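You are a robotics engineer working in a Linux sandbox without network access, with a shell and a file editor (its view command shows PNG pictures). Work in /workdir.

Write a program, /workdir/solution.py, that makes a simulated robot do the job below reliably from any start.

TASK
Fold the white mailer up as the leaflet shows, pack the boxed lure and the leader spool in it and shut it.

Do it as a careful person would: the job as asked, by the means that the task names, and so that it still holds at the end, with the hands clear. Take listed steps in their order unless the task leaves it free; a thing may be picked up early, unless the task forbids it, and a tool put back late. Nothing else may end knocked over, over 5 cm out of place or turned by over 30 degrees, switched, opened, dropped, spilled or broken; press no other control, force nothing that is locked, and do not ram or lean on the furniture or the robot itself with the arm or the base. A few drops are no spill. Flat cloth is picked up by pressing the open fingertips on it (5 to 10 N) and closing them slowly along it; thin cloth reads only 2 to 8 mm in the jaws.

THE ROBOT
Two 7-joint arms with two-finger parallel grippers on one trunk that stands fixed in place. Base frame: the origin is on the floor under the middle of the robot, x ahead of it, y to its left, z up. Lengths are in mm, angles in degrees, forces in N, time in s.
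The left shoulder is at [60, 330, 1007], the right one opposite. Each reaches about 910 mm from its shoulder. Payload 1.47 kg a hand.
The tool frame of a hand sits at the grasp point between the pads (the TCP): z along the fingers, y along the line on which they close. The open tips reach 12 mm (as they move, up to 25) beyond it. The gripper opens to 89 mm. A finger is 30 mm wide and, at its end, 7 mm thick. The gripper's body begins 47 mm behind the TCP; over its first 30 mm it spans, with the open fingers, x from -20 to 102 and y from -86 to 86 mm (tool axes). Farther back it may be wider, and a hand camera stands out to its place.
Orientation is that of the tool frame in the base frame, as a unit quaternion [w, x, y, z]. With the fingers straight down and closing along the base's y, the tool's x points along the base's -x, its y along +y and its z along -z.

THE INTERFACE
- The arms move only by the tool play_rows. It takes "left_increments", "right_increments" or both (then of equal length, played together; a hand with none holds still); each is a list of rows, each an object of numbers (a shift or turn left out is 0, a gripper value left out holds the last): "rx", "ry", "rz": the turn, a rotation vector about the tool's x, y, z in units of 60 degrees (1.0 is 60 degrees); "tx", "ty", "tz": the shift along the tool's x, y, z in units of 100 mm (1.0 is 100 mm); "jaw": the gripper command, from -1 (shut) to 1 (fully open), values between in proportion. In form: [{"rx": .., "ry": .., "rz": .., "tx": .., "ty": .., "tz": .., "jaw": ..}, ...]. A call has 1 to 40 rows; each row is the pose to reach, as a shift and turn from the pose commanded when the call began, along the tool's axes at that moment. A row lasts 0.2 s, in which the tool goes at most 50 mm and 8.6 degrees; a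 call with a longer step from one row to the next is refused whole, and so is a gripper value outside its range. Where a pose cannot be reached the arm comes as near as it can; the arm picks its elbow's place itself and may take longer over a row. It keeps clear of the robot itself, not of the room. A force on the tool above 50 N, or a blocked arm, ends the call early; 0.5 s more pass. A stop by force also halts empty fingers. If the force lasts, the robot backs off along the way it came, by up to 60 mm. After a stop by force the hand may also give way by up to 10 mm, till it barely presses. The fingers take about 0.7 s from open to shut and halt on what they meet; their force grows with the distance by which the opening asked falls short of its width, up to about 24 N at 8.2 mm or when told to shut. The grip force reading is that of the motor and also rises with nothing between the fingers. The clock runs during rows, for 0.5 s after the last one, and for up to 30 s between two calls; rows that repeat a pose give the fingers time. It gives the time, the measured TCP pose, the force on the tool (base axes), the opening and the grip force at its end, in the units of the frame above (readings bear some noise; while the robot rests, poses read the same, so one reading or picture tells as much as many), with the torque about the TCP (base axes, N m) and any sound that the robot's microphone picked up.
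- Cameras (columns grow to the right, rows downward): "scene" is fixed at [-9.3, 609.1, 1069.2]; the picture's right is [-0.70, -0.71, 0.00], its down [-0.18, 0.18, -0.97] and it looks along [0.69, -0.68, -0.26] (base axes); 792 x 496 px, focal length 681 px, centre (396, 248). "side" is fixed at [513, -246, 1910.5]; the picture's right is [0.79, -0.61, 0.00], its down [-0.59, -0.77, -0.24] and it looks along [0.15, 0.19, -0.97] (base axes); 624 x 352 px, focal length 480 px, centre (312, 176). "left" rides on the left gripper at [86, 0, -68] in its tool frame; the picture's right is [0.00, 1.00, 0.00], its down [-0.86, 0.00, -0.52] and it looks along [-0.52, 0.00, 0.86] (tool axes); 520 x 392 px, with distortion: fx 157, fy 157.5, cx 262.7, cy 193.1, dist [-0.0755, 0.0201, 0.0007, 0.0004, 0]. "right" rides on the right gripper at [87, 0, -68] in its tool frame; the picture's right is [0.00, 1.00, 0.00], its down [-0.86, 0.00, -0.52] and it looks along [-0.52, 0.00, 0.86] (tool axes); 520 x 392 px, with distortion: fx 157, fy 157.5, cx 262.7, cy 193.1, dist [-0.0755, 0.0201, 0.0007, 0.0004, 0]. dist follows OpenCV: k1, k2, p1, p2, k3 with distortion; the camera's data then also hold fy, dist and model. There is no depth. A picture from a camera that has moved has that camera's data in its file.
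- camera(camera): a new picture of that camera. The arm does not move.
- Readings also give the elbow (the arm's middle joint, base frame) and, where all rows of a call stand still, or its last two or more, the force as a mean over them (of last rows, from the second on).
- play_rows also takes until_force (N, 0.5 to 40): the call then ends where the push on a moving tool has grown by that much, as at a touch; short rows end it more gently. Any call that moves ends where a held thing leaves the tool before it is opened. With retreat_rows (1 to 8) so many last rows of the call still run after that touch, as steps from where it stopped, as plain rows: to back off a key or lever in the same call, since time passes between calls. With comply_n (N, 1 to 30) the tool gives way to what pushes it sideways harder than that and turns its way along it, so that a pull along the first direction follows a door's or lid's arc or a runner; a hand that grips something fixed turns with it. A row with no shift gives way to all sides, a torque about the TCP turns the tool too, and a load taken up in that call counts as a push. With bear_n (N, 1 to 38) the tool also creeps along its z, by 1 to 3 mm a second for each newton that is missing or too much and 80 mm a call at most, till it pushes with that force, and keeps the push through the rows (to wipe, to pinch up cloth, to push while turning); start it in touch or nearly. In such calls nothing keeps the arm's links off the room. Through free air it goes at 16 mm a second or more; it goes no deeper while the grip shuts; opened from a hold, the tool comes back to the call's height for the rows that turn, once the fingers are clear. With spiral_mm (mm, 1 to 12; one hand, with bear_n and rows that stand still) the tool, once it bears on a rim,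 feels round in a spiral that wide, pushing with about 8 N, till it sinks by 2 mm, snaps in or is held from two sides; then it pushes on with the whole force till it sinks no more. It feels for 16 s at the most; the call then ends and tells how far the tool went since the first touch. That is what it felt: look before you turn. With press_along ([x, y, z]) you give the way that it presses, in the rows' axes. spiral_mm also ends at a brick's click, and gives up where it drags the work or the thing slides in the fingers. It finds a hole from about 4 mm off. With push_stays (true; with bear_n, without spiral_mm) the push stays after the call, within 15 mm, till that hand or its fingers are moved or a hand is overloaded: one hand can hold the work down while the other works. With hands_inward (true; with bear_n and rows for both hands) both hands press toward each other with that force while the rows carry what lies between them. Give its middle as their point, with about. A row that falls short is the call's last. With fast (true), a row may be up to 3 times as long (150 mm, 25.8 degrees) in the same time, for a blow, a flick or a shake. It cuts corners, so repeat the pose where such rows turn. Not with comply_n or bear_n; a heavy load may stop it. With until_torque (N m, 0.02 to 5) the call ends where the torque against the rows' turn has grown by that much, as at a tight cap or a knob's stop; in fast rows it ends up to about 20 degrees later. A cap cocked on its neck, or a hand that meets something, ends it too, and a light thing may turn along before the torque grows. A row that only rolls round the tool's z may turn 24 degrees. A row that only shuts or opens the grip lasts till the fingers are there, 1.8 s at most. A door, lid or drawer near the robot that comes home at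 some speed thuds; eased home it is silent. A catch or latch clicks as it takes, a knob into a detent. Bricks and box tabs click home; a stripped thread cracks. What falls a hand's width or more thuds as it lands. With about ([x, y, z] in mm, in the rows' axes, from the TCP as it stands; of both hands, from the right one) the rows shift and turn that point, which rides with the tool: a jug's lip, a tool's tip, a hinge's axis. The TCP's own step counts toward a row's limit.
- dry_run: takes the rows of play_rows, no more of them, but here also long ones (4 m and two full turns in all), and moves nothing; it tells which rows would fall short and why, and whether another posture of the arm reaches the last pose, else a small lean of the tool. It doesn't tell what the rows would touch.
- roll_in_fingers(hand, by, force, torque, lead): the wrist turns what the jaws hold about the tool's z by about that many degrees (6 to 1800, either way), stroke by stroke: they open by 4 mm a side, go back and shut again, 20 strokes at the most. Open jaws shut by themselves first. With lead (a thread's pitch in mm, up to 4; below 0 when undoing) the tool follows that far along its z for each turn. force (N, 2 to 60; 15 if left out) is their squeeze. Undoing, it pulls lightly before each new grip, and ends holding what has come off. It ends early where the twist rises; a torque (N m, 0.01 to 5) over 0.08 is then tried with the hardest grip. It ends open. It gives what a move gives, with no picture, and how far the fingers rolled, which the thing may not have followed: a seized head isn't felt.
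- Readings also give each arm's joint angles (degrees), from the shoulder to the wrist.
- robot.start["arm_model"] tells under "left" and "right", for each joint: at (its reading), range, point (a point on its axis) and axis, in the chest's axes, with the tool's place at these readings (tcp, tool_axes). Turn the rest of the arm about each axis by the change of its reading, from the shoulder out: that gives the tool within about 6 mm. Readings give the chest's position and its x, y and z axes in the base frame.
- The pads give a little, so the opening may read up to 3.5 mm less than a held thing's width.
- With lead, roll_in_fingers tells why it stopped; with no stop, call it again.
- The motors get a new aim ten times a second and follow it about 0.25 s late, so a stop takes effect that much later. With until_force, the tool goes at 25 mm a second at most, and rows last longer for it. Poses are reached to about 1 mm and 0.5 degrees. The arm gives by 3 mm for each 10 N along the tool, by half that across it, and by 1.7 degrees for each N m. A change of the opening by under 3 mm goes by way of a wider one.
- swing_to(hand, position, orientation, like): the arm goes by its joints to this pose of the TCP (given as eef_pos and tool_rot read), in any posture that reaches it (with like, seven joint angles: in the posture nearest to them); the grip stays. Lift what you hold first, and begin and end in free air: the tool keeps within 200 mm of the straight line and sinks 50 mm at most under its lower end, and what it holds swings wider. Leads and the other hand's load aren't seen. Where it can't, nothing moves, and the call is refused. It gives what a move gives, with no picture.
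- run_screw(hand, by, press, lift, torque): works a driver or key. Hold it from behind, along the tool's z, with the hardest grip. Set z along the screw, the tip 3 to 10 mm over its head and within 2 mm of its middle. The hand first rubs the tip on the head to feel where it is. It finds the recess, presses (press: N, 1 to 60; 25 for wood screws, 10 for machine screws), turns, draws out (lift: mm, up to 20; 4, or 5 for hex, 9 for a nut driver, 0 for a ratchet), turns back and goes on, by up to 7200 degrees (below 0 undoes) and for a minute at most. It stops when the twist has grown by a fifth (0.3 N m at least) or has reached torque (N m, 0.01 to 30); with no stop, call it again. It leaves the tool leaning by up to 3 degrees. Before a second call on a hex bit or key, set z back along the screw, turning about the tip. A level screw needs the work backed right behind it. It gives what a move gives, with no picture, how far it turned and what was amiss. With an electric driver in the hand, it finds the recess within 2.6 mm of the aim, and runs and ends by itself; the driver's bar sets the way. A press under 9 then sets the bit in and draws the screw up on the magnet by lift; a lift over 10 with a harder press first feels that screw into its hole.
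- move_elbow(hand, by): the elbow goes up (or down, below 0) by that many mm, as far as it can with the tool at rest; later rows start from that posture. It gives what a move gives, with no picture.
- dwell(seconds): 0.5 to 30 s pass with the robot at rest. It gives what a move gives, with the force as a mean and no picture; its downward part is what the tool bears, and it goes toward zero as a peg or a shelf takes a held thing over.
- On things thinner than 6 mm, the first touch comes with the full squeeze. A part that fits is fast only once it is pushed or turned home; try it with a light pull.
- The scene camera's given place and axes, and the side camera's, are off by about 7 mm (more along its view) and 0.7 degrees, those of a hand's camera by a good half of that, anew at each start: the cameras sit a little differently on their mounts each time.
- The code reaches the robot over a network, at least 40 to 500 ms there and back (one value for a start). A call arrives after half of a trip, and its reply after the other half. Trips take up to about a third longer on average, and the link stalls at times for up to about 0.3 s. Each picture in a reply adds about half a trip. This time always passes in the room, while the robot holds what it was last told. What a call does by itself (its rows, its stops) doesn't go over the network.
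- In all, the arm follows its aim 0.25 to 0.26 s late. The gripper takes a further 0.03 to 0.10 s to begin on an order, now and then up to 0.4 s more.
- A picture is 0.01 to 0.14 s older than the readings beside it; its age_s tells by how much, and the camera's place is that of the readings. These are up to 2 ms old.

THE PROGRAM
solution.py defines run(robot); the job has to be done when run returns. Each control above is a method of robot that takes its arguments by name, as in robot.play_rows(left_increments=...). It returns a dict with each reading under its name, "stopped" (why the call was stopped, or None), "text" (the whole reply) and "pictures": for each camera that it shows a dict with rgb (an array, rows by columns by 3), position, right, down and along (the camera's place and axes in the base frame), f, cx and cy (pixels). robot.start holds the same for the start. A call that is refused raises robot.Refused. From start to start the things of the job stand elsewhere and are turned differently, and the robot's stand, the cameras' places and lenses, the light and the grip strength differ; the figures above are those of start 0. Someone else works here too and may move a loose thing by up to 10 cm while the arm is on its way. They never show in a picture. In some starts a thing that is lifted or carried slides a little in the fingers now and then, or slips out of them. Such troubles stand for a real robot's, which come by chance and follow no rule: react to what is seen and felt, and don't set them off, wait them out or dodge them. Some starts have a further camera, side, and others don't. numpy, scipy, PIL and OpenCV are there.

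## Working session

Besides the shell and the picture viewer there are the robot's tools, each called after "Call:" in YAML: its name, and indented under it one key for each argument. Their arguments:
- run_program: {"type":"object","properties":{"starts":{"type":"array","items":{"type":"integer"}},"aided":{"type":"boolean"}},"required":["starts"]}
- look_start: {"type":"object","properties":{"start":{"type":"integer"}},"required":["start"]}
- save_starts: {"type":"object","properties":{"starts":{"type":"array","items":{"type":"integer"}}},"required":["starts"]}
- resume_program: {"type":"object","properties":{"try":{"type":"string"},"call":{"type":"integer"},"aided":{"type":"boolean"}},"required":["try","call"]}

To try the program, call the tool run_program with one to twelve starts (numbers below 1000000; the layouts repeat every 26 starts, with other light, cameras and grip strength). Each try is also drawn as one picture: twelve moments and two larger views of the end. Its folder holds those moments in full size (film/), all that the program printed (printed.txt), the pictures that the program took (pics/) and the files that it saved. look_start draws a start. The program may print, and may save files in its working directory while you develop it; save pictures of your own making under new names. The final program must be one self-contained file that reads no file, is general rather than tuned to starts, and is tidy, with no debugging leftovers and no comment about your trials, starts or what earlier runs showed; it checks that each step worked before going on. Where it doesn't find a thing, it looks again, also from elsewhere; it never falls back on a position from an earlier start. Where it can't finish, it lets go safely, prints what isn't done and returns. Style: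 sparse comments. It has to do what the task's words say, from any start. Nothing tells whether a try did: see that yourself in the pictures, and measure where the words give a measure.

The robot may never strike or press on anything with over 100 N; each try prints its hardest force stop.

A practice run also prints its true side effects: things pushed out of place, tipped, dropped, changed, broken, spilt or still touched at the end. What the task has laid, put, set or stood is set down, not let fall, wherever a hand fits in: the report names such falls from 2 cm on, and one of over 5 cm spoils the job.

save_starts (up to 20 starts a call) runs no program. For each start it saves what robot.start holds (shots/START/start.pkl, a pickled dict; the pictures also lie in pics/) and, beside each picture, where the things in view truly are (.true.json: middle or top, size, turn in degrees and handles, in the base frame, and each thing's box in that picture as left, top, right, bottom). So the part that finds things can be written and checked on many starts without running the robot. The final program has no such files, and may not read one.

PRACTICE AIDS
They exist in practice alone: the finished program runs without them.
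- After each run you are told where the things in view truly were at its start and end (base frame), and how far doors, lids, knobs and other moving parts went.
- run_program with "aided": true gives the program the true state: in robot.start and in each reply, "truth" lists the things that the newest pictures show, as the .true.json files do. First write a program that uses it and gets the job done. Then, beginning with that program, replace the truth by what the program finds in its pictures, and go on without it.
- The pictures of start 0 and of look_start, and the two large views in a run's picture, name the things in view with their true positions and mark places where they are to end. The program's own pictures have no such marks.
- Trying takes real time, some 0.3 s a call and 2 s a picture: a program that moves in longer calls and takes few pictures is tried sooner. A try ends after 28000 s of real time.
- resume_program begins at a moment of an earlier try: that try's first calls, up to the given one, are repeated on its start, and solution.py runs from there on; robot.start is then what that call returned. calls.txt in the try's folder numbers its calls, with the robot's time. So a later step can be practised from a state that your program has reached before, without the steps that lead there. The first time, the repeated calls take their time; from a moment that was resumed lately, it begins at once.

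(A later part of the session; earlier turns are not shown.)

Call:
run_program:
  starts: [105,110,113,116,118,119,126,128,108,111,114,115]
  aided: true

```text
start 105: the program ran to its end; ended at 220 s after 95 calls; force stops 0; side effects: mailer front is still touched; picture: runs/054_start105/film.png
truly, at the start (base frame, mm): white mailer middle [579.0, -59.0, 741.0], turned -63.0 degrees; boxed lure middle [621.0, 326.0, 749.0], turned -151.0 degrees; white mailer inside top [583.0, -58.0, 743.0], turned -63.0 degrees; leader spool middle [573.0, -346.0, 748.0], turned -125.0 degrees; white mailer left inner wall middle [492.0, 111.0, 741.0], turned to 0.0 degrees (shut 90.0, open 0.0); white mailer left wall top middle [507.0, 81.0, 741.0], turned to 0.0 degrees (shut 90.0, open 0.0); white mailer left outer wall middle [523.0, 51.0, 741.0], turned to -0.0 degrees (shut 90.0, open 0.0); white mailer left front ear middle [448.0, 4.0, 741.0], turned to -0.0 degrees (shut 90.0, open 0.0); white mailer left back ear middle [605.0, 84.0, 741.0], turned to 0.0 degrees (shut 90.0, open 0.0); white mailer left lid wing middle [691.0, 115.0, 741.0], turned to 0.0 degrees (shut 90.0, open 0.0); white mailer front wall middle [500.0, -100.0, 741.0], turned to 0.0 degrees (shut 90.0, open 0.0); white mailer right front ear middle [554.0, -203.0, 741.0], turned to -0.0 degrees (shut 90.0, open 0.0); white mailer back wall middle [659.0, -19.0, 741.0], turned to -0.0 degrees (shut 90.0, open 0.0); white mailer lid middle [737.0, 22.0, 741.0], turned to -0.0 degrees (shut 90.0, open 0.0); white mailer right outer wall middle [636.0, -170.0, 741.0], turned to -0.0 degrees (shut 90.0, open 0.0); white mailer right wall top middle [651.0, -200.0,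 741.0], turned to 0.0 degrees (shut 90.0, open 0.0)
truly, at the end (base frame, mm): white mailer middle [588.0, 15.0, 741.0], turned -90.0 degrees; boxed lure middle [621.0, 326.0, 749.0], turned -151.0 degrees; white mailer inside top [592.0, 15.0, 743.0], turned -90.0 degrees; leader spool middle [573.0, -346.0, 748.0], turned -125.0 degrees; white mailer front wall middle [529.0, 15.0, 772.0], turned to 89.4 degrees (shut 90.0, open 0.0); white mailer left front ear middle [528.0, 131.0, 771.0], turned to -0.6 degrees (shut 90.0, open 0.0); white mailer left outer wall middle [587.0, 139.0, 742.0], turned to 0.0 degrees (shut 90.0, open 0.0); white mailer right lid wing middle [655.0, -89.0, 861.0], turned to 0.0 degrees (shut 90.0, open 0.0); white mailer back wall middle [649.0, 16.0, 772.0], turned to 86.3 degrees (shut 90.0, open 0.0); white mailer left wall top middle [587.0, 173.0, 742.0], turned to 0.2 degrees (shut 90.0, open 0.0); white mailer right front ear middle [555.0, -80.0, 771.0], turned to 78.4 degrees (shut 90.0, open 0.0); white mailer lid middle [654.0, 16.0, 860.0], turned to 0.9 degrees (shut 90.0, open 0.0); white mailer left lid wing middle [653.0, 120.0, 861.0], turned to 0.4 degrees (shut 90.0, open 0.0); white mailer left back ear middle [664.0, 126.0, 770.0], turned to -37.1 degrees (shut 90.0, open 0.0); white mailer right inner wall middle [589.0, -176.0, 742.0], turned to -0.7 degrees (shut 90.0, open 0.0); white mailer right wall top middle [589.0, -143.0, 742.0], turned to -0.6 degrees (shut 90.0, open 0.0)
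truly, parts that move: white mailer left inner wall turns from 90 (shut) to 0 (open) degrees: 0 at the start, 0 to 0 on the way, -0 at the end; white mailer left wall top turns from 90 (shut) to 0 (open) degrees: 0 at the start, 0 to 0.3 on the way, 0.2 at the end; white mailer left outer wall turns from 90 (shut) to 0 (open) degrees: -0 at the start, -0 to 0.1 on the way, 0 at the end; white mailer left front ear turns from 90 (shut) to 0 (open) degrees: -0 at the start, -13.8 to -0 on the way, -0.6 at the end; white mailer left back ear turns from 90 (shut) to 0 (open) degrees: 0 at the start, -73.3 to 0 on the way, -37.1 at the end; white mailer left lid wing turns from 90 (shut) to 0 (open) degrees: 0 at the start, -0.2 to 6.5 on the way, 0.4 at the end; white mailer front wall turns from 90 (shut) to 0 (open) degrees: 0 at the start, -0.1 to 141.5 on the way, 89.4 at the end; white mailer right front ear turns from 90 (shut) to 0 (open) degrees: -0 at the start, -13.8 to 150 on the way, 78.4 at the end

start 110: the program ran to its end; ended at 212 s after 96 calls; force stops 0; side effects: mailer front is still touched; picture: runs/054_start110/film.png
truly, at the start (base frame, mm): white mailer middle [580.0, 48.0, 741.0], turned -107.0 degrees; boxed lure middle [741.0, 325.0, 749.0], turned -150.0 degrees; white mailer inside top [583.0, 46.0, 743.0], turned -107.0 degrees; leader spool middle [647.0, -311.0, 748.0], turned 83.0 degrees; white mailer right inner wall middle [522.0, -135.0, 741.0], turned to 0.0 degrees (shut 90.0, open 0.0); white mailer right wall top middle [532.0, -103.0, 741.0], turned to 0.0 degrees (shut 90.0, open 0.0); white mailer right front ear middle [461.0, -37.0, 741.0], turned to -0.0 degrees (shut 90.0, open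 0.0); white mailer right outer wall middle [542.0, -71.0, 741.0], turned to -0.0 degrees (shut 90.0, open 0.0); white mailer right back ear middle [629.0, -90.0, 741.0], turned to 0.0 degrees (shut 90.0, open 0.0); white mailer front wall middle [494.0, 74.0, 741.0], turned to 0.0 degrees (shut 90.0, open 0.0); white mailer right lid wing middle [718.0, -106.0, 741.0], turned to 0.0 degrees (shut 90.0, open 0.0); white mailer back wall middle [665.0, 21.0, 741.0], turned to -0.0 degrees (shut 90.0, open 0.0)
truly, at the end (base frame, mm): white mailer middle [587.0, 9.0, 742.0], turned -90.0 degrees; boxed lure middle [741.0, 325.0, 749.0], turned -150.0 degrees; white mailer inside top [591.0, 9.0, 743.0], turned -90.0 degrees; leader spool middle [647.0, -311.0, 748.0], turned 83.0 degrees; white mailer front wall middle [528.0, 10.0, 772.0], turned to 89.8 degrees (shut 90.0, open 0.0); white mailer left front ear middle [528.0, 126.0, 771.0], turned to -1.7 degrees (shut 90.0, open 0.0); white mailer left outer wall middle [588.0, 133.0, 742.0], turned to 0.0 degrees (shut 90.0, open 0.0); white mailer right lid wing middle [652.0, -95.0, 861.0], turned to 0.0 degrees (shut 90.0, open 0.0); white mailer back wall middle [648.0, 9.0, 772.0], turned to 86.6 degrees (shut 90.0, open 0.0); white mailer left wall top middle [588.0, 167.0, 742.0], turned to 0.2 degrees (shut 90.0, open 0.0); white mailer right front ear middle [553.0, -86.0, 771.0], turned to 78.1 degrees (shut 90.0, open 0.0); white mailer lid middle [652.0, 9.0, 860.0], turned to 0.9 degrees (shut 90.0, open 0.0); white mailer left back ear middle [665.0, 119.0, 770.0], turned to -39.6 degrees (shut 90.0, open 0.0); white mailer left lid wing middle [653.0, 114.0, 861.0], turned to 0.4 degrees (shut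 90.0, open 0.0); white mailer right inner wall middle [586.0, -182.0, 742.0], turned to -0.6 degrees (shut 90.0, open 0.0); white mailer right wall top middle [587.0, -148.0, 742.0], turned to -0.5 degrees (shut 90.0, open 0.0)
truly, parts that move: white mailer right inner wall turns from 90 (shut) to 0 (open) degrees: 0 at the start, -0.6 to 14.2 on the way, -0.6 at the end; white mailer right wall top turns from 90 (shut) to 0 (open) degrees: 0 at the start, -0.7 to 14.7 on the way, -0.5 at the end; white mailer right front ear turns from 90 (shut) to 0 (open) degrees: -0 at the start, -15.3 to 148.8 on the way, 78.1 at the end; white mailer right outer wall turns from 90 (shut) to 0 (open) degrees: -0 at the start, -0 to 7.7 on the way, 0.5 at the end; white mailer right back ear turns from 90 (shut) to 0 (open) degrees: 0 at the start, -75.4 to 143.6 on the way, 74.6 at the end; white mailer front wall turns from 90 (shut) to 0 (open) degrees: 0 at the start, 0 to 142.3 on the way, 89.8 at the end; white mailer right lid wing turns from 90 (shut) to 0 (open) degrees: 0 at the start, 0 to 0 on the way, 0 at the end; white mailer back wall turns from 90 (shut) to 0 (open) degrees: -0 at the start, -0 to 161.6 on the way, 86.6 at the end

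start 113: the program ran to its end; ended at 240 s after 95 calls; force stops 0; side effects: mailer front is still touched; picture: runs/054_start113/film.png
truly, at the start (base frame, mm): white mailer middle [535.0, -35.0, 741.0], turned -82.0 degrees; boxed lure middle [816.0, 393.0, 749.0], turned 71.0 degrees; white mailer inside top [539.0, -34.0, 743.0], turned -82.0 degrees; leader spool middle [712.0, -311.0, 748.0], turned 57.0 degrees; white mailer right front ear middle [464.0, -162.0, 741.0], turned to -0.0 degrees (shut 90.0, open 0.0); white mailer right outer wall middle [553.0, -158.0, 741.0], turned to -0.0 degrees (shut 90.0, open 0.0); white mailer front wall middle [447.0, -47.0, 741.0], turned to 0.0 degrees (shut 90.0, open 0.0); white mailer right wall top middle [558.0, -191.0, 741.0], turned to 0.0 degrees (shut 90.0, open 0.0); white mailer right inner wall middle [562.0, -224.0, 741.0], turned to 0.0 degrees (shut 90.0, open 0.0); white mailer right back ear middle [639.0, -137.0, 741.0], turned to 0.0 degrees (shut 90.0, open 0.0); white mailer left front ear middle [432.0, 68.0, 741.0], turned to -0.0 degrees (shut 90.0, open 0.0); white mailer back wall middle [624.0, -22.0, 741.0], turned to -0.0 degrees (shut 90.0, open 0.0); white mailer left outer wall middle [518.0, 88.0, 741.0], turned to -0.0 degrees (shut 90.0, open 0.0); white mailer right lid wing middle [727.0, -113.0, 741.0], turned to 0.0 degrees (shut 90.0, open 0.0); white mailer left wall top middle [513.0, 122.0, 741.0], turned to 0.0 degrees (shut 90.0, open 0.0); white mailer left back ear middle [606.0, 93.0, 741.0], turned to 0.0 degrees (shut 90.0, open 0.0)
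truly, at the end (base frame, mm): white mailer middle [589.0, 11.0, 741.0], turned -89.0 degrees; boxed lure middle [816.0, 393.0, 749.0], turned 71.0 degrees; white mailer inside top [593.0, 12.0, 743.0], turned -89.0 degrees; leader spool middle [712.0, -311.0, 748.0], turned 57.0 degrees; white mailer front wall middle [530.0, 11.0, 772.0], turned to 89.3 degrees (shut 90.0, open 0.0); white mailer left front ear middle [527.0, 127.0, 771.0], turned to -2.7 degrees (shut 90.0, open 0.0); white mailer left outer wall middle [588.0, 135.0, 742.0], turned to 0.0 degrees (shut 90.0, open 0.0); white mailer right lid wing middle [655.0, -92.0, 861.0], turned to 0.0 degrees (shut 90.0, open 0.0); white mailer back wall middle [650.0, 12.0, 772.0], turned to 86.8 degrees (shut 90.0, open 0.0); white mailer left wall top middle [588.0, 169.0, 742.0], turned to 0.2 degrees (shut 90.0, open 0.0); white mailer right front ear middle [557.0, -82.0, 771.0], turned to 82.4 degrees (shut 90.0, open 0.0); white mailer lid middle [654.0, 12.0, 860.0], turned to 0.9 degrees (shut 90.0, open 0.0); white mailer left lid wing middle [653.0, 117.0, 861.0], turned to 0.3 degrees (shut 90.0, open 0.0); white mailer left back ear middle [665.0, 123.0, 770.0], turned to -38.4 degrees (shut 90.0, open 0.0); white mailer right inner wall middle [591.0, -180.0, 742.0], turned to -1.1 degrees (shut 90.0, open 0.0); white mailer right wall top middle [591.0, -146.0, 742.0], turned to 1.3 degrees (shut 90.0, open 0.0)
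truly, parts that move: white mailer right front ear turns from 90 (shut) to 0 (open) degrees: -0 at the start, -16.2 to 157 on the way, 82.4 at the end; white mailer right outer wall turns from 90 (shut) to 0 (open) degrees: -0 at the start, -0.1 to 7.3 on the way, 0 at the end; white mailer front wall turns from 90 (shut) to 0 (open) degrees: 0 at the start, 0 to 142.4 on the way, 89.3 at the end; white mailer right wall top turns from 90 (shut) to 0 (open) degrees: 0 at the start, -0.8 to 16.5 on the way, 1.3 at the end; white mailer right inner wall turns from 90 (shut) to 0 (open) degrees: 0 at the start, -1.1 to 14.7 on the way, -1.1 at the end; white mailer right back ear turns from 90 (shut) to 0 (open) degrees: 0 at the start, -74 to 141 on the way, 74 at the end; white mailer left front ear turns from 90 (shut) to 0 (open) degrees: -0 at the start, -16.2 to -0 on the way, -2.7 at the end; white mailer back wall turns from 90 (shut) to 0 (open) degrees: -0 at the start, -0 to 161.1 on the way, 86.8 at the end

start 116: the program ran to its end; ended at 205 s after 96 calls; force stops 0; side effects: mailer front is still touched; picture: runs/054_start116/film.png
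truly, at the start (base frame, mm): white mailer middle [570.0, 113.0, 741.0], turned -86.0 degrees; boxed lure middle [769.0, 363.0, 749.0], turned 66.0 degrees; white mailer inside top [574.0, 113.0, 743.0], turned -86.0 degrees; leader spool middle [783.0, -180.0, 748.0], turned 110.0 degrees
truly, at the end (base frame, mm): white mailer middle [591.0, 13.0, 741.0], turned -90.0 degrees; boxed lure middle [769.0, 363.0, 749.0], turned 66.0 degrees; white mailer inside top [595.0, 13.0, 743.0], turned -90.0 degrees; leader spool middle [783.0, -180.0, 748.0], turned 110.0 degrees; white mailer front wall middle [531.0, 12.0, 772.0], turned to 89.4 degrees (shut 90.0, open 0.0); white mailer left front ear middle [530.0, 128.0, 771.0], turned to -2.4 degrees (shut 90.0, open 0.0); white mailer left outer wall middle [590.0, 137.0, 742.0], turned to 0.1 degrees (shut 90.0, open 0.0); white mailer right lid wing middle [657.0, -91.0, 861.0], turned to 0.0 degrees (shut 90.0, open 0.0); white mailer back wall middle [652.0, 13.0, 772.0], turned to 86.2 degrees (shut 90.0, open 0.0); white mailer left wall top middle [590.0, 171.0, 742.0], turned to 0.0 degrees (shut 90.0, open 0.0); white mailer right front ear middle [558.0, -84.0, 771.0], turned to 76.6 degrees (shut 90.0, open 0.0); white mailer lid middle [657.0, 13.0, 860.0], turned to 0.9 degrees (shut 90.0, open 0.0); white mailer left back ear middle [667.0, 124.0, 770.0], turned to -38.2 degrees (shut 90.0, open 0.0); white mailer left lid wing middle [656.0, 118.0, 861.0], turned to 0.4 degrees (shut 90.0, open 0.0); white mailer right inner wall middle [592.0, -178.0, 742.0], turned to -0.7 degrees (shut 90.0, open 0.0); white mailer right wall top middle [592.0, -145.0, 742.0], turned to -0.7 degrees (shut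 90.0, open 0.0)
truly, parts that move: white mailer left front ear turns from 90 (shut) to 0 (open) degrees: -0 at the start, -16.2 to 0.1 on the way, -2.4 at the end; white mailer left outer wall turns from 90 (shut) to 0 (open) degrees: -0 at the start, -0 to 0.2 on the way, 0.1 at the end; white mailer left wall top turns from 90 (shut) to 0 (open) degrees: 0 at the start, 0 to 0.1 on the way, 0 at the end; white mailer left inner wall turns from 90 (shut) to 0 (open) degrees: 0 at the start, 0 to 0 on the way, -0 at the end; white mailer front wall turns from 90 (shut) to 0 (open) degrees: 0 at the start, 0 to 142.5 on the way, 89.4 at the end; white mailer left back ear turns from 90 (shut) to 0 (open) degrees: 0 at the start, -74.4 to 0.1 on the way, -38.2 at the end; white mailer back wall turns from 90 (shut) to 0 (open) degrees: -0 at the start, -0 to 161.3 on the way, 86.2 at the end; white mailer right front ear turns from 90 (shut) to 0 (open) degrees: -0 at the start, -16.2 to 147.1 on the way, 76.6 at the end

start 118: the program ran to its end; ended at 236 s after 99 calls; force stops 0; side effects: mailer front is still touched; picture: runs/054_start118/film.png
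truly, at the start (base frame, mm): white mailer middle [561.0, -161.0, 741.0], turned -77.0 degrees; boxed lure middle [814.0, 281.0, 749.0], turned -65.0 degrees; white mailer inside top [565.0, -160.0, 743.0], turned -77.0 degrees; leader spool middle [720.0, -341.0, 748.0], turned -109.0 degrees
truly, at the end (base frame, mm): white mailer middle [591.0, 13.0, 741.0], turned -90.0 degrees; boxed lure middle [814.0, 281.0, 749.0], turned -65.0 degrees; white mailer inside top [595.0, 13.0, 743.0], turned -90.0 degrees; leader spool middle [720.0, -341.0, 748.0], turned -109.0 degrees; white mailer front wall middle [532.0, 14.0, 772.0], turned to 89.2 degrees (shut 90.0, open 0.0); white mailer left front ear middle [530.0, 130.0, 771.0], turned to -4.6 degrees (shut 90.0, open 0.0); white mailer left outer wall middle [592.0, 137.0, 742.0], turned to 0.1 degrees (shut 90.0, open 0.0); white mailer right lid wing middle [656.0, -91.0, 861.0], turned to 0.0 degrees (shut 90.0, open 0.0); white mailer back wall middle [652.0, 13.0, 772.0], turned to 86.6 degrees (shut 90.0, open 0.0); white mailer left wall top middle [592.0, 171.0, 742.0], turned to 0.5 degrees (shut 90.0, open 0.0); white mailer right front ear middle [558.0, -81.0, 771.0], turned to 79.8 degrees (shut 90.0, open 0.0); white mailer lid middle [657.0, 13.0, 860.0], turned to 1.0 degrees (shut 90.0, open 0.0); white mailer left lid wing middle [657.0, 118.0, 861.0], turned to 0.3 degrees (shut 90.0, open 0.0); white mailer left back ear middle [669.0, 123.0, 770.0], turned to -39.3 degrees (shut 90.0, open 0.0); white mailer right inner wall middle [591.0, -178.0, 742.0], turned to -1.0 degrees (shut 90.0, open 0.0); white mailer right wall top middle [591.0, -145.0, 742.0], turned to 1.1 degrees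 (shut 90.0, open 0.0)
truly, parts that move: white mailer left inner wall turns from 90 (shut) to 0 (open) degrees: 0 at the start, 0 to 0 on the way, -0 at the end; white mailer left wall top turns from 90 (shut) to 0 (open) degrees: 0 at the start, 0 to 0.6 on the way, 0.5 at the end; white mailer left outer wall turns from 90 (shut) to 0 (open) degrees: -0 at the start, -0 to 0.1 on the way, 0.1 at the end; white mailer left back ear turns from 90 (shut) to 0 (open) degrees: 0 at the start, -75.3 to 0.1 on the way, -39.3 at the end; white mailer left front ear turns from 90 (shut) to 0 (open) degrees: -0 at the start, -18 to 0.1 on the way, -4.6 at the end; white mailer left lid wing turns from 90 (shut) to 0 (open) degrees: 0 at the start, 0 to 7.4 on the way, 0.3 at the end; white mailer front wall turns from 90 (shut) to 0 (open) degrees: 0 at the start, 0 to 143.2 on the way, 89.2 at the end; white mailer right front ear turns from 90 (shut) to 0 (open) degrees: -0 at the start, -18 to 152.1 on the way, 79.8 at the end

start 119: the program ran to its end; ended at 228 s after 95 calls; force stops 0; side effects: mailer front is still touched; picture: runs/054_start119/film.png
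truly, at the start (base frame, mm): white mailer middle [608.0, 117.0, 741.0], turned -75.0 degrees; boxed lure middle [673.0, 495.0, 749.0], turned -123.0 degrees; white mailer inside top [611.0, 118.0, 743.0], turned -75.0 degrees; leader spool middle [739.0, -189.0, 748.0], turned 8.0 degrees; white mailer left inner wall middle [558.0, 301.0, 741.0], turned to 0.0 degrees (shut 90.0, open 0.0); white mailer left wall top middle [566.0, 269.0, 741.0], turned to 0.0 degrees (shut 90.0, open 0.0); white mailer left front ear middle [492.0, 206.0, 741.0], turned to -0.0 degrees (shut 90.0, open 0.0); white mailer left outer wall middle [575.0, 237.0, 741.0], turned to -0.0 degrees (shut 90.0, open 0.0); white mailer left back ear middle [662.0, 252.0, 741.0], turned to 0.0 degrees (shut 90.0, open 0.0); white mailer front wall middle [522.0, 94.0, 741.0], turned to 0.0 degrees (shut 90.0, open 0.0); white mailer left lid wing middle [752.0, 265.0, 741.0], turned to 0.0 degrees (shut 90.0, open 0.0)
truly, at the end (base frame, mm): white mailer middle [591.0, 12.0, 741.0], turned -91.0 degrees; boxed lure middle [673.0, 495.0, 749.0], turned -123.0 degrees; white mailer inside top [595.0, 12.0, 743.0], turned -91.0 degrees; leader spool middle [739.0, -189.0, 748.0], turned 8.0 degrees; white mailer front wall middle [532.0, 13.0, 772.0], turned to 89.1 degrees (shut 90.0, open 0.0); white mailer left front ear middle [532.0, 129.0, 771.0], turned to -2.0 degrees (shut 90.0, open 0.0); white mailer left outer wall middle [592.0, 136.0, 742.0], turned to 0.0 degrees (shut 90.0, open 0.0); white mailer right lid wing middle [653.0, -93.0, 861.0], turned to 0.1 degrees (shut 90.0, open 0.0); white mailer back wall middle [651.0, 12.0, 772.0], turned to 87.9 degrees (shut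 90.0, open 0.0); white mailer left wall top middle [593.0, 170.0, 742.0], turned to 0.1 degrees (shut 90.0, open 0.0); white mailer right front ear middle [557.0, -81.0, 771.0], turned to 81.2 degrees (shut 90.0, open 0.0); white mailer lid middle [654.0, 12.0, 860.0], turned to 0.9 degrees (shut 90.0, open 0.0); white mailer left lid wing middle [654.0, 116.0, 861.0], turned to 0.3 degrees (shut 90.0, open 0.0); white mailer right inner wall middle [590.0, -179.0, 742.0], turned to -0.7 degrees (shut 90.0, open 0.0); white mailer left back ear middle [669.0, 122.0, 770.0], turned to -39.3 degrees (shut 90.0, open 0.0); white mailer right wall top middle [590.0, -146.0, 742.0], turned to -0.6 degrees (shut 90.0, open 0.0)
truly, parts that move: white mailer left inner wall turns from 90 (shut) to 0 (open) degrees: 0 at the start, 0 to 0 on the way, 0 at the end; white mailer left wall top turns from 90 (shut) to 0 (open) degrees: 0 at the start, 0 to 0.1 on the way, 0.1 at the end; white mailer left front ear turns from 90 (shut) to 0 (open) degrees: -0 at the start, -15.7 to 0.1 on the way, -2 at the end; white mailer left outer wall turns from 90 (shut) to 0 (open) degrees: -0 at the start, -0 to 0.1 on the way, 0 at the end; white mailer left back ear turns from 90 (shut) to 0 (open) degrees: 0 at the start, -75.1 to 0.1 on the way, -39.3 at the end; white mailer front wall turns from 90 (shut) to 0 (open) degrees: 0 at the start, 0 to 142.3 on the way, 89.1 at the end; white mailer left lid wing turns from 90 (shut) to 0 (open) degrees: 0 at the start, 0 to 7.6 on the way, 0.3 at the end; white mailer back wall turns from 90 (shut) to 0 (open) degrees: -0 at the start, -0 to 161.5 on the way, 87.9 at the end

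start 126: the program ran to its end; ended at 222 s after 97 calls; force stops 0; side effects: mailer front is still touched; picture: runs/054_start126/film.png
truly, at the start (base frame, mm): white mailer middle [579.0, 60.0, 741.0], turned -95.0 degrees; boxed lure middle [778.0, 314.0, 749.0], turned -4.0 degrees; white mailer inside top [582.0, 59.0, 743.0], turned -95.0 degrees; leader spool middle [721.0, -222.0, 748.0], turned 112.0 degrees; white mailer right inner wall middle [563.0, -131.0, 741.0], turned to 0.0 degrees (shut 90.0, open 0.0); white mailer right wall top middle [566.0, -98.0, 741.0], turned to 0.0 degrees (shut 90.0, open 0.0); white mailer right back ear middle [657.0, -63.0, 741.0], turned to 0.0 degrees (shut 90.0, open 0.0); white mailer right outer wall middle [568.0, -64.0, 741.0], turned to -0.0 degrees (shut 90.0, open 0.0); white mailer right lid wing middle [748.0, -59.0, 741.0], turned to 0.0 degrees (shut 90.0, open 0.0); white mailer right front ear middle [481.0, -49.0, 741.0], turned to -0.0 degrees (shut 90.0, open 0.0); white mailer back wall middle [668.0, 52.0, 741.0], turned to -0.0 degrees (shut 90.0, open 0.0); white mailer lid middle [755.0, 45.0, 741.0], turned to -0.0 degrees (shut 90.0, open 0.0); white mailer front wall middle [490.0, 67.0, 741.0], turned to 0.0 degrees (shut 90.0, open 0.0); white mailer tuck flap middle [839.0, 38.0, 741.0], turned to -0.0 degrees (shut 90.0, open 0.0); white mailer left back ear middle [676.0, 168.0, 741.0], turned to 0.0 degrees (shut 90.0, open 0.0); white mailer left lid wing middle [765.0, 149.0, 741.0], turned to 0.0 degrees (shut 90.0, open 0.0)
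truly, at the end (base frame, mm): white mailer middle [588.0, 10.0, 742.0], turned -91.0 degrees; boxed lure middle [778.0, 314.0, 749.0], turned -4.0 degrees; white mailer inside top [592.0, 10.0, 743.0], turned -91.0 degrees; leader spool middle [721.0, -222.0, 748.0], turned 112.0 degrees; white mailer front wall middle [529.0, 11.0, 772.0], turned to 89.7 degrees (shut 90.0, open 0.0); white mailer left front ear middle [531.0, 127.0, 771.0], turned to -1.8 degrees (shut 90.0, open 0.0); white mailer left outer wall middle [591.0, 134.0, 742.0], turned to 0.0 degrees (shut 90.0, open 0.0); white mailer right lid wing middle [652.0, -96.0, 861.0], turned to 0.0 degrees (shut 90.0, open 0.0); white mailer back wall middle [649.0, 9.0, 772.0], turned to 86.1 degrees (shut 90.0, open 0.0); white mailer right inner wall middle [584.0, -173.0, 762.0], turned to 37.9 degrees (shut 90.0, open 0.0); white mailer left wall top middle [592.0, 168.0, 742.0], turned to 0.1 degrees (shut 90.0, open 0.0); white mailer right front ear middle [553.0, -85.0, 771.0], turned to 78.1 degrees (shut 90.0, open 0.0); white mailer lid middle [654.0, 9.0, 860.0], turned to 0.8 degrees (shut 90.0, open 0.0); white mailer left back ear middle [668.0, 118.0, 769.0], turned to -40.0 degrees (shut 90.0, open 0.0); white mailer left lid wing middle [657.0, 113.0, 861.0], turned to 0.4 degrees (shut 90.0, open 0.0); white mailer right wall top middle [585.0, -148.0, 742.0], turned to 4.2 degrees (shut 90.0, open 0.0)
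truly, parts that move: white mailer right inner wall turns from 90 (shut) to 0 (open) degrees: 0 at the start, -0.6 to 73.1 on the way, 37.9 at the end; white mailer right wall top turns from 90 (shut) to 0 (open) degrees: 0 at the start, -0.9 to 18.5 on the way, 4.2 at the end; white mailer right back ear turns from 90 (shut) to 0 (open) degrees: 0 at the start, -75.9 to 144.8 on the way, 76.1 at the end; white mailer right outer wall turns from 90 (shut) to 0 (open) degrees: -0 at the start, -0.2 to 6.2 on the way, 0 at the end; white mailer right lid wing turns from 90 (shut) to 0 (open) degrees: 0 at the start, 0 to 0 on the way, 0 at the end; white mailer right front ear turns from 90 (shut) to 0 (open) degrees: -0 at the start, -15.6 to 149.2 on the way, 78.1 at the end; white mailer back wall turns from 90 (shut) to 0 (open) degrees: -0 at the start, -0 to 161.7 on the way, 86.1 at the end; white mailer lid turns from 90 (shut) to 0 (open) degrees: -0 at the start, -3.6 to 11.6 on the way, 0.8 at the end

start 128: the program ran to its end; ended at 106 s after 46 calls; force stops 0; side effects: mailer is still touched; picture: runs/054_start128/film.png
truly, at the start (base frame, mm): white mailer middle [595.0, 76.0, 741.0], turned -110.0 degrees; boxed lure middle [843.0, 330.0, 749.0], turned -83.0 degrees; white mailer inside top [599.0, 75.0, 743.0], turned -110.0 degrees; leader spool middle [661.0, -278.0, 748.0], turned 81.0 degrees; white mailer right inner wall middle [529.0, -103.0, 741.0], turned to 0.0 degrees (shut 90.0, open 0.0); white mailer right wall top middle [541.0, -72.0, 741.0], turned to 0.0 degrees (shut 90.0, open 0.0); white mailer right front ear middle [472.0, -3.0, 741.0], turned to -0.0 degrees (shut 90.0, open 0.0);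 white mailer right outer wall middle [552.0, -40.0, 741.0], turned to -0.0 degrees (shut 90.0, open 0.0); white mailer right back ear middle [638.0, -63.0, 741.0], turned to 0.0 degrees (shut 90.0, open 0.0); white mailer front wall middle [511.0, 107.0, 741.0], turned to 0.0 degrees (shut 90.0, open 0.0); white mailer left front ear middle [552.0, 215.0, 741.0], turned to -0.0 degrees (shut 90.0, open 0.0); white mailer right lid wing middle [726.0, -83.0, 741.0], turned to 0.0 degrees (shut 90.0, open 0.0); white mailer back wall middle [679.0, 45.0, 741.0], turned to -0.0 degrees (shut 90.0, open 0.0); white mailer left outer wall middle [637.0, 192.0, 741.0], turned to -0.0 degrees (shut 90.0, open 0.0); white mailer left wall top middle [649.0, 224.0, 741.0], turned to 0.0 degrees (shut 90.0, open 0.0); white mailer left inner wall middle [661.0, 256.0, 741.0], turned to 0.0 degrees (shut 90.0, open 0.0)
truly, at the end (base frame, mm): white mailer middle [510.0, 13.0, 741.0], turned -93.0 degrees; boxed lure middle [843.0, 330.0, 749.0], turned -83.0 degrees; white mailer inside top [514.0, 12.0, 743.0], turned -93.0 degrees; leader spool middle [661.0, -278.0, 748.0], turned 81.0 degrees; white mailer right outer wall middle [503.0, -111.0, 742.0], turned to 0.1 degrees (shut 90.0, open 0.0); white mailer back wall middle [600.0, 8.0, 742.0], turned to 0.1 degrees (shut 90.0, open 0.0); white mailer right back ear middle [592.0, -108.0, 742.0], turned to 0.1 degrees (shut 90.0, open 0.0); white mailer front wall middle [443.0, 16.0, 771.0], turned to 74.2 degrees (shut 90.0, open 0.0); white mailer right front ear middle [437.0, -100.0, 769.0], turned to -0.7 degrees (shut 90.0, open 0.0); white mailer right wall top middle [501.0, -145.0, 742.0], turned to 0.2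 degrees (shut 90.0, open 0.0); white mailer right inner wall middle [500.0, -178.0, 742.0], turned to -0.0 degrees (shut 90.0, open 0.0); white mailer left back ear middle [604.0, 124.0, 742.0], turned to 0.1 degrees (shut 90.0, open 0.0); white mailer lid middle [687.0, 3.0, 742.0], turned to -0.1 degrees (shut 90.0, open 0.0); white mailer right lid wing middle [683.0, -101.0, 742.0], turned to 0.1 degrees (shut 90.0, open 0.0); white mailer left outer wall middle [517.0, 137.0, 742.0], turned to 0.0 degrees (shut 90.0, open 0.0); white mailer left lid wing middle [694.0, 107.0, 742.0], turned to 0.0 degrees (shut 90.0, open 0.0)
truly, parts that move: white mailer right inner wall turns from 90 (shut) to 0 (open) degrees: 0 at the start, 0 to 0 on the way, -0 at the end; white mailer right wall top turns from 90 (shut) to 0 (open) degrees: 0 at the start, 0 to 0.2 on the way, 0.2 at the end; white mailer right front ear turns from 90 (shut) to 0 (open) degrees: -0 at the start, -13.6 to -0 on the way, -0.7 at the end; white mailer right outer wall turns from 90 (shut) to 0 (open) degrees: -0 at the start, -0 to 0.6 on the way, 0.1 at the end; white mailer right back ear turns from 90 (shut) to 0 (open) degrees: 0 at the start, 0 to 0.1 on the way, 0.1 at the end; white mailer front wall turns from 90 (shut) to 0 (open) degrees: 0 at the start, 0 to 141.4 on the way, 74.2 at the end; white mailer left front ear turns from 90 (shut) to 0 (open) degrees: -0 at the start, -13.6 to 0.1 on the way, -0.7 at the end; white mailer right lid wing turns from 90 (shut) to 0 (open) degrees: 0 at the start, 0 to 0.1 on the way, 0.1 at the end

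start 108: the program ran to its end; ended at 213 s after 95 calls; force stops 0; side effects: mailer front is still touched; picture: runs/054_start108/film.png
truly, at the start (base frame, mm): white mailer middle [571.0, 122.0, 741.0], turned -96.0 degrees; boxed lure middle [792.0, 488.0, 749.0], turned -178.0 degrees; white mailer inside top [575.0, 122.0, 743.0], turned -96.0 degrees; leader spool middle [681.0, -189.0, 748.0], turned -34.0 degrees; white mailer right inner wall middle [550.0, -68.0, 741.0], turned to 0.0 degrees (shut 90.0, open 0.0); white mailer right wall top middle [554.0, -35.0, 741.0], turned to 0.0 degrees (shut 90.0, open 0.0); white mailer right front ear middle [471.0, 16.0, 741.0], turned to -0.0 degrees (shut 90.0, open 0.0); white mailer right outer wall middle [557.0, -1.0, 741.0], turned to -0.0 degrees (shut 90.0, open 0.0); white mailer right back ear middle [646.0, -3.0, 741.0], turned to 0.0 degrees (shut 90.0, open 0.0); white mailer front wall middle [482.0, 132.0, 741.0], turned to 0.0 degrees (shut 90.0, open 0.0); white mailer right lid wing middle [737.0, -1.0, 741.0], turned to 0.0 degrees (shut 90.0, open 0.0); white mailer back wall middle [660.0, 113.0, 741.0], turned to -0.0 degrees (shut 90.0, open 0.0); white mailer lid middle [747.0, 103.0, 741.0], turned to -0.0 degrees (shut 90.0, open 0.0)
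truly, at the end (base frame, mm): white mailer middle [592.0, 11.0, 741.0], turned -90.0 degrees; boxed lure middle [792.0, 488.0, 749.0], turned -178.0 degrees; white mailer inside top [596.0, 11.0, 743.0], turned -90.0 degrees; leader spool middle [679.0, -153.0, 748.0], turned -34.0 degrees; white mailer front wall middle [532.0, 11.0, 772.0], turned to 89.6 degrees (shut 90.0, open 0.0); white mailer left front ear middle [532.0, 127.0, 771.0], turned to -0.6 degrees (shut 90.0, open 0.0); white mailer left outer wall middle [591.0, 135.0, 742.0], turned to 0.1 degrees (shut 90.0, open 0.0); white mailer right lid wing middle [655.0, -93.0, 861.0], turned to 0.0 degrees (shut 90.0, open 0.0); white mailer back wall middle [652.0, 11.0, 772.0], turned to 87.5 degrees (shut 90.0, open 0.0); white mailer left wall top middle [591.0, 169.0, 742.0], turned to 0.1 degrees (shut 90.0, open 0.0); white mailer lid middle [655.0, 11.0, 860.0], turned to 1.0 degrees (shut 90.0, open 0.0); white mailer right front ear middle [558.0, -85.0, 771.0], turned to 76.4 degrees (shut 90.0, open 0.0); white mailer left lid wing middle [654.0, 116.0, 861.0], turned to 0.4 degrees (shut 90.0, open 0.0); white mailer left back ear middle [668.0, 121.0, 770.0], turned to -40.2 degrees (shut 90.0, open 0.0); white mailer right inner wall middle [592.0, -180.0, 742.0], turned to -1.0 degrees (shut 90.0, open 0.0); white mailer right wall top middle [592.0, -147.0, 742.0], turned to 1.0 degrees (shut 90.0, open 0.0)
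truly, parts that move: white mailer right inner wall turns from 90 (shut) to 0 (open) degrees: 0 at the start, -1 to 14.7 on the way, -1 at the end; white mailer right wall top turns from 90 (shut) to 0 (open) degrees: 0 at the start, -0.7 to 16.5 on the way, 1 at the end; white mailer right front ear turns from 90 (shut) to 0 (open) degrees: -0 at the start, -13.3 to 145.4 on the way, 76.4 at the end; white mailer right outer wall turns from 90 (shut) to 0 (open) degrees: -0 at the start, -0.3 to 7.4 on the way, 0 at the end; white mailer right back ear turns from 90 (shut) to 0 (open) degrees: 0 at the start, -76 to 143.3 on the way, 74.7 at the end; white mailer front wall turns from 90 (shut) to 0 (open) degrees: 0 at the start, 0 to 141.3 on the way, 89.6 at the end; white mailer right lid wing turns from 90 (shut) to 0 (open) degrees: 0 at the start, 0 to 0 on the way, 0 at the end; white mailer back wall turns from 90 (shut) to 0 (open) degrees: -0 at the start, -0 to 161.7 on the way, 87.5 at the end

start 111: the program ran to its end; ended at 238 s after 95 calls; force stops 0; side effects: mailer front is still touched; picture: runs/054_start111/film.png
truly, at the start (base frame, mm): white mailer middle [570.0, 0.0, 741.0], turned -69.0 degrees; boxed lure middle [686.0, 269.0, 749.0], turned 107.0 degrees; white mailer inside top [573.0, 2.0, 743.0], turned -69.0 degrees; leader spool middle [769.0, -155.0, 748.0], turned -3.0 degrees; white mailer right front ear middle [529.0, -140.0, 741.0], turned to -0.0 degrees (shut 90.0, open 0.0); white mailer front wall middle [486.0, -32.0, 741.0], turned to 0.0 degrees (shut 90.0, open 0.0); white mailer right outer wall middle [614.0, -116.0, 741.0], turned to -0.0 degrees (shut 90.0, open 0.0); white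 mailer right wall top middle [626.0, -147.0, 741.0], turned to 0.0 degrees (shut 90.0, open 0.0); white mailer right inner wall middle [638.0, -178.0, 741.0], turned to 0.0 degrees (shut 90.0, open 0.0); white mailer left front ear middle [446.0, 77.0, 741.0], turned to -0.0 degrees (shut 90.0, open 0.0); white mailer right back ear middle [694.0, -77.0, 741.0], turned to 0.0 degrees (shut 90.0, open 0.0); white mailer left outer wall middle [525.0, 116.0, 741.0], turned to -0.0 degrees (shut 90.0, open 0.0); white mailer back wall middle [653.0, 32.0, 741.0], turned to -0.0 degrees (shut 90.0, open 0.0)
truly, at the end (base frame, mm): white mailer middle [589.0, 11.0, 741.0], turned -89.0 degrees; boxed lure middle [686.0, 269.0, 749.0], turned 107.0 degrees; white mailer inside top [593.0, 11.0, 743.0], turned -89.0 degrees; leader spool middle [769.0, -155.0, 748.0], turned -3.0 degrees; white mailer front wall middle [529.0, 10.0, 772.0], turned to 89.4 degrees (shut 90.0, open 0.0); white mailer left front ear middle [527.0, 126.0, 771.0], turned to -1.9 degrees (shut 90.0, open 0.0); white mailer left outer wall middle [587.0, 135.0, 742.0], turned to 0.1 degrees (shut 90.0, open 0.0); white mailer right lid wing middle [655.0, -93.0, 861.0], turned to 0.0 degrees (shut 90.0, open 0.0); white mailer back wall middle [649.0, 12.0, 772.0], turned to 86.7 degrees (shut 90.0, open 0.0); white mailer left wall top middle [587.0, 169.0, 742.0], turned to 0.1 degrees (shut 90.0, open 0.0); white mailer right front ear middle [556.0, -83.0, 771.0], turned to 80.8 degrees (shut 90.0, open 0.0); white mailer lid middle [653.0, 12.0, 860.0], turned to 0.9 degrees (shut 90.0, open 0.0); white mailer left lid wing middle [652.0, 116.0, 861.0], turned to 0.3 degrees (shut 90.0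, open 0.0); white mailer left back ear middle [665.0, 122.0, 770.0], turned to -39.6 degrees (shut 90.0, open 0.0); white mailer right inner wall middle [591.0, -180.0, 742.0], turned to -0.9 degrees (shut 90.0, open 0.0); white mailer right wall top middle [590.0, -147.0, 742.0], turned to 1.0 degrees (shut 90.0, open 0.0)
truly, parts that move: white mailer right front ear turns from 90 (shut) to 0 (open) degrees: -0 at the start, -15.3 to 153.2 on the way, 80.8 at the end; white mailer front wall turns from 90 (shut) to 0 (open) degrees: 0 at the start, 0 to 142.3 on the way, 89.4 at the end; white mailer right outer wall turns from 90 (shut) to 0 (open) degrees: -0 at the start, -0 to 6.9 on the way, 0 at the end; white mailer right wall top turns from 90 (shut) to 0 (open) degrees: 0 at the start, -0.7 to 15.9 on the way, 1 at the end; white mailer right inner wall turns from 90 (shut) to 0 (open) degrees: 0 at the start, -1 to 14.8 on the way, -0.9 at the end; white mailer left front ear turns from 90 (shut) to 0 (open) degrees: -0 at the start, -15.3 to -0 on the way, -1.9 at the end; white mailer right back ear turns from 90 (shut) to 0 (open) degrees: 0 at the start, -75.2 to 142.4 on the way, 74.9 at the end; white mailer left outer wall turns from 90 (shut) to 0 (open) degrees: -0 at the start, -0 to 0.2 on the way, 0.1 at the end

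start 114: the program ran to its end; ended at 223 s after 93 calls; force stops 0; side effects: mailer front is still touched; picture: runs/054_start114/film.png
truly, at the start (base frame, mm): white mailer middle [557.0, 112.0, 741.0], turned -108.0 degrees; boxed lure middle [791.0, 502.0, 749.0], turned 161.0 degrees; white mailer inside top [560.0, 111.0, 743.0], turned -108.0 degrees; leader spool middle [790.0, -109.0, 748.0], turned 36.0 degrees; white mailer left front ear middle [509.0, 250.0, 741.0], turned to -0.0 degrees (shut 90.0, open 0.0); white mailer left inner wall middle [616.0, 294.0, 741.0], turned to 0.0 degrees (shut 90.0, open 0.0); white mailer left wall top middle [605.0, 262.0, 741.0], turned to 0.0 degrees (shut 90.0, open 0.0); white mailer left outer wall middle [595.0, 230.0, 741.0], turned to -0.0 degrees (shut 90.0, open 0.0); white mailer front wall middle [472.0, 140.0, 741.0], turned to 0.0 degrees (shut 90.0, open 0.0); white mailer left back ear middle [676.0, 195.0, 741.0], turned to 0.0 degrees (shut 90.0, open 0.0); white mailer back wall middle [642.0, 85.0, 741.0], turned to -0.0 degrees (shut 90.0, open 0.0); white mailer left lid wing middle [759.0, 157.0, 741.0], turned to 0.0 degrees (shut 90.0, open 0.0)
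truly, at the end (base frame, mm): white mailer middle [589.0, 10.0, 742.0], turned -90.0 degrees; boxed lure middle [791.0, 502.0, 749.0], turned 161.0 degrees; white mailer inside top [593.0, 10.0, 743.0], turned -90.0 degrees; leader spool middle [770.0, -196.0, 748.0], turned 29.0 degrees; white mailer front wall middle [530.0, 10.0, 772.0], turned to 89.6 degrees (shut 90.0, open 0.0); white mailer left front ear middle [530.0, 126.0, 771.0], turned to -1.6 degrees (shut 90.0, open 0.0); white mailer left outer wall middle [590.0, 134.0, 742.0], turned to 0.0 degrees (shut 90.0, open 0.0); white mailer right lid wing middle [654.0, -95.0, 861.0], turned to 0.0 degrees (shut 90.0, open 0.0); white mailer back wall middle [650.0, 9.0, 772.0], turned to 86.6 degrees (shut 90.0, open 0.0); white mailer left wall top middle [591.0, 167.0, 742.0], turned to 0.1 degrees (shut 90.0, open 0.0); white mailer lid middle [655.0, 9.0, 860.0], turned to 0.9 degrees (shut 90.0, open 0.0); white mailer right front ear middle [555.0, -86.0, 771.0], turned to 76.4 degrees (shut 90.0, open 0.0); white mailer left lid wing middle [655.0, 114.0, 861.0], turned to 0.3 degrees (shut 90.0, open 0.0); white mailer left back ear middle [668.0, 119.0, 770.0], turned to -39.6 degrees (shut 90.0, open 0.0); white mailer right inner wall middle [588.0, -182.0, 742.0], turned to -1.3 degrees (shut 90.0, open 0.0); white mailer right wall top middle [588.0, -148.0, 742.0], turned to 1.3 degrees (shut 90.0, open 0.0)
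truly, parts that move: white mailer left front ear turns from 90 (shut) to 0 (open) degrees: -0 at the start, -15.3 to 0.1 on the way, -1.6 at the end; white mailer left inner wall turns from 90 (shut) to 0 (open) degrees: 0 at the start, 0 to 0 on the way, -0 at the end; white mailer left wall top turns from 90 (shut) to 0 (open) degrees: 0 at the start, 0 to 0.2 on the way, 0.1 at the end; white mailer left outer wall turns from 90 (shut) to 0 (open) degrees: -0 at the start, -0 to 0.1 on the way, 0 at the end; white mailer front wall turns from 90 (shut) to 0 (open) degrees: 0 at the start, 0 to 142.3 on the way, 89.6 at the end; white mailer left back ear turns from 90 (shut) to 0 (open) degrees: 0 at the start, -75.2 to 0.1 on the way, -39.6 at the end; white mailer back wall turns from 90 (shut) to 0 (open) degrees: -0 at the start, -0 to 161.5 on the way, 86.6 at the end; white mailer left lid wing turns from 90 (shut) to 0 (open) degrees: 0 at the start, 0 to 7.2 on the way, 0.3 at the end

start 115: the program ran to its end; ended at 212 s after 95 calls; force stops 0; side effects: mailer front is still touched; picture: runs/054_start115/film.png
truly, at the start (base frame, mm): white mailer middle [568.0, -96.0, 741.0], turned -79.0 degrees; boxed lure middle [791.0, 186.0, 749.0], turned 18.0 degrees; white mailer inside top [572.0, -95.0, 743.0], turned -79.0 degrees; leader spool middle [750.0, -429.0, 748.0], turned 114.0 degrees
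truly, at the end (base frame, mm): white mailer middle [589.0, 13.0, 741.0], turned -89.0 degrees; boxed lure middle [791.0, 186.0, 749.0], turned 18.0 degrees; white mailer inside top [593.0, 13.0, 743.0], turned -89.0 degrees; leader spool middle [750.0, -429.0, 748.0], turned 114.0 degrees; white mailer front wall middle [529.0, 12.0, 772.0], turned to 89.3 degrees (shut 90.0, open 0.0); white mailer left front ear middle [528.0, 128.0, 771.0], turned to -0.7 degrees (shut 90.0, open 0.0); white mailer left outer wall middle [587.0, 137.0, 742.0], turned to 0.0 degrees (shut 90.0, open 0.0); white mailer right lid wing middle [653.0, -91.0, 861.0], turned to 0.0 degrees (shut 90.0, open 0.0); white mailer back wall middle [649.0, 14.0, 772.0], turned to 87.9 degrees (shut 90.0, open 0.0); white mailer left wall top middle [587.0, 171.0, 742.0], turned to 0.2 degrees (shut 90.0, open 0.0); white mailer lid middle [651.0, 14.0, 860.0], turned to 0.9 degrees (shut 90.0, open 0.0); white mailer right front ear middle [557.0, -81.0, 771.0], turned to 82.7 degrees (shut 90.0, open 0.0); white mailer left lid wing middle [650.0, 119.0, 861.0], turned to 0.4 degrees (shut 90.0, open 0.0); white mailer left back ear middle [664.0, 124.0, 770.0], turned to -39.0 degrees (shut 90.0, open 0.0); white mailer right inner wall middle [591.0, -178.0, 742.0], turned to -0.6 degrees (shut 90.0, open 0.0); white mailer right wall top middle [591.0, -145.0, 742.0], turned to -0.6 degrees (shut 90.0, open 0.0)
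truly, parts that move: white mailer left inner wall turns from 90 (shut) to 0 (open) degrees: 0 at the start, -0.1 to 0 on the way, -0.1 at the end; white mailer left wall top turns from 90 (shut) to 0 (open) degrees: 0 at the start, 0 to 0.3 on the way, 0.2 at the end; white mailer left outer wall turns from 90 (shut) to 0 (open) degrees: -0 at the start, -0 to 0.6 on the way, 0 at the end; white mailer left front ear turns from 90 (shut) to 0 (open) degrees: -0 at the start, -13.4 to 0.1 on the way, -0.7 at the end; white mailer left back ear turns from 90 (shut) to 0 (open) degrees: 0 at the start, -75.1 to 0.4 on the way, -39 at the end; white mailer left lid wing turns from 90 (shut) to 0 (open) degrees: 0 at the start, -0.1 to 8.7 on the way, 0.4 at the end; white mailer front wall turns from 90 (shut) to 0 (open) degrees: 0 at the start, 0 to 141.3 on the way, 89.3 at the end; white mailer back wall turns from 90 (shut) to 0 (open) degrees: -0 at the start, -0 to 161.5 on the way, 87.9 at the end
```

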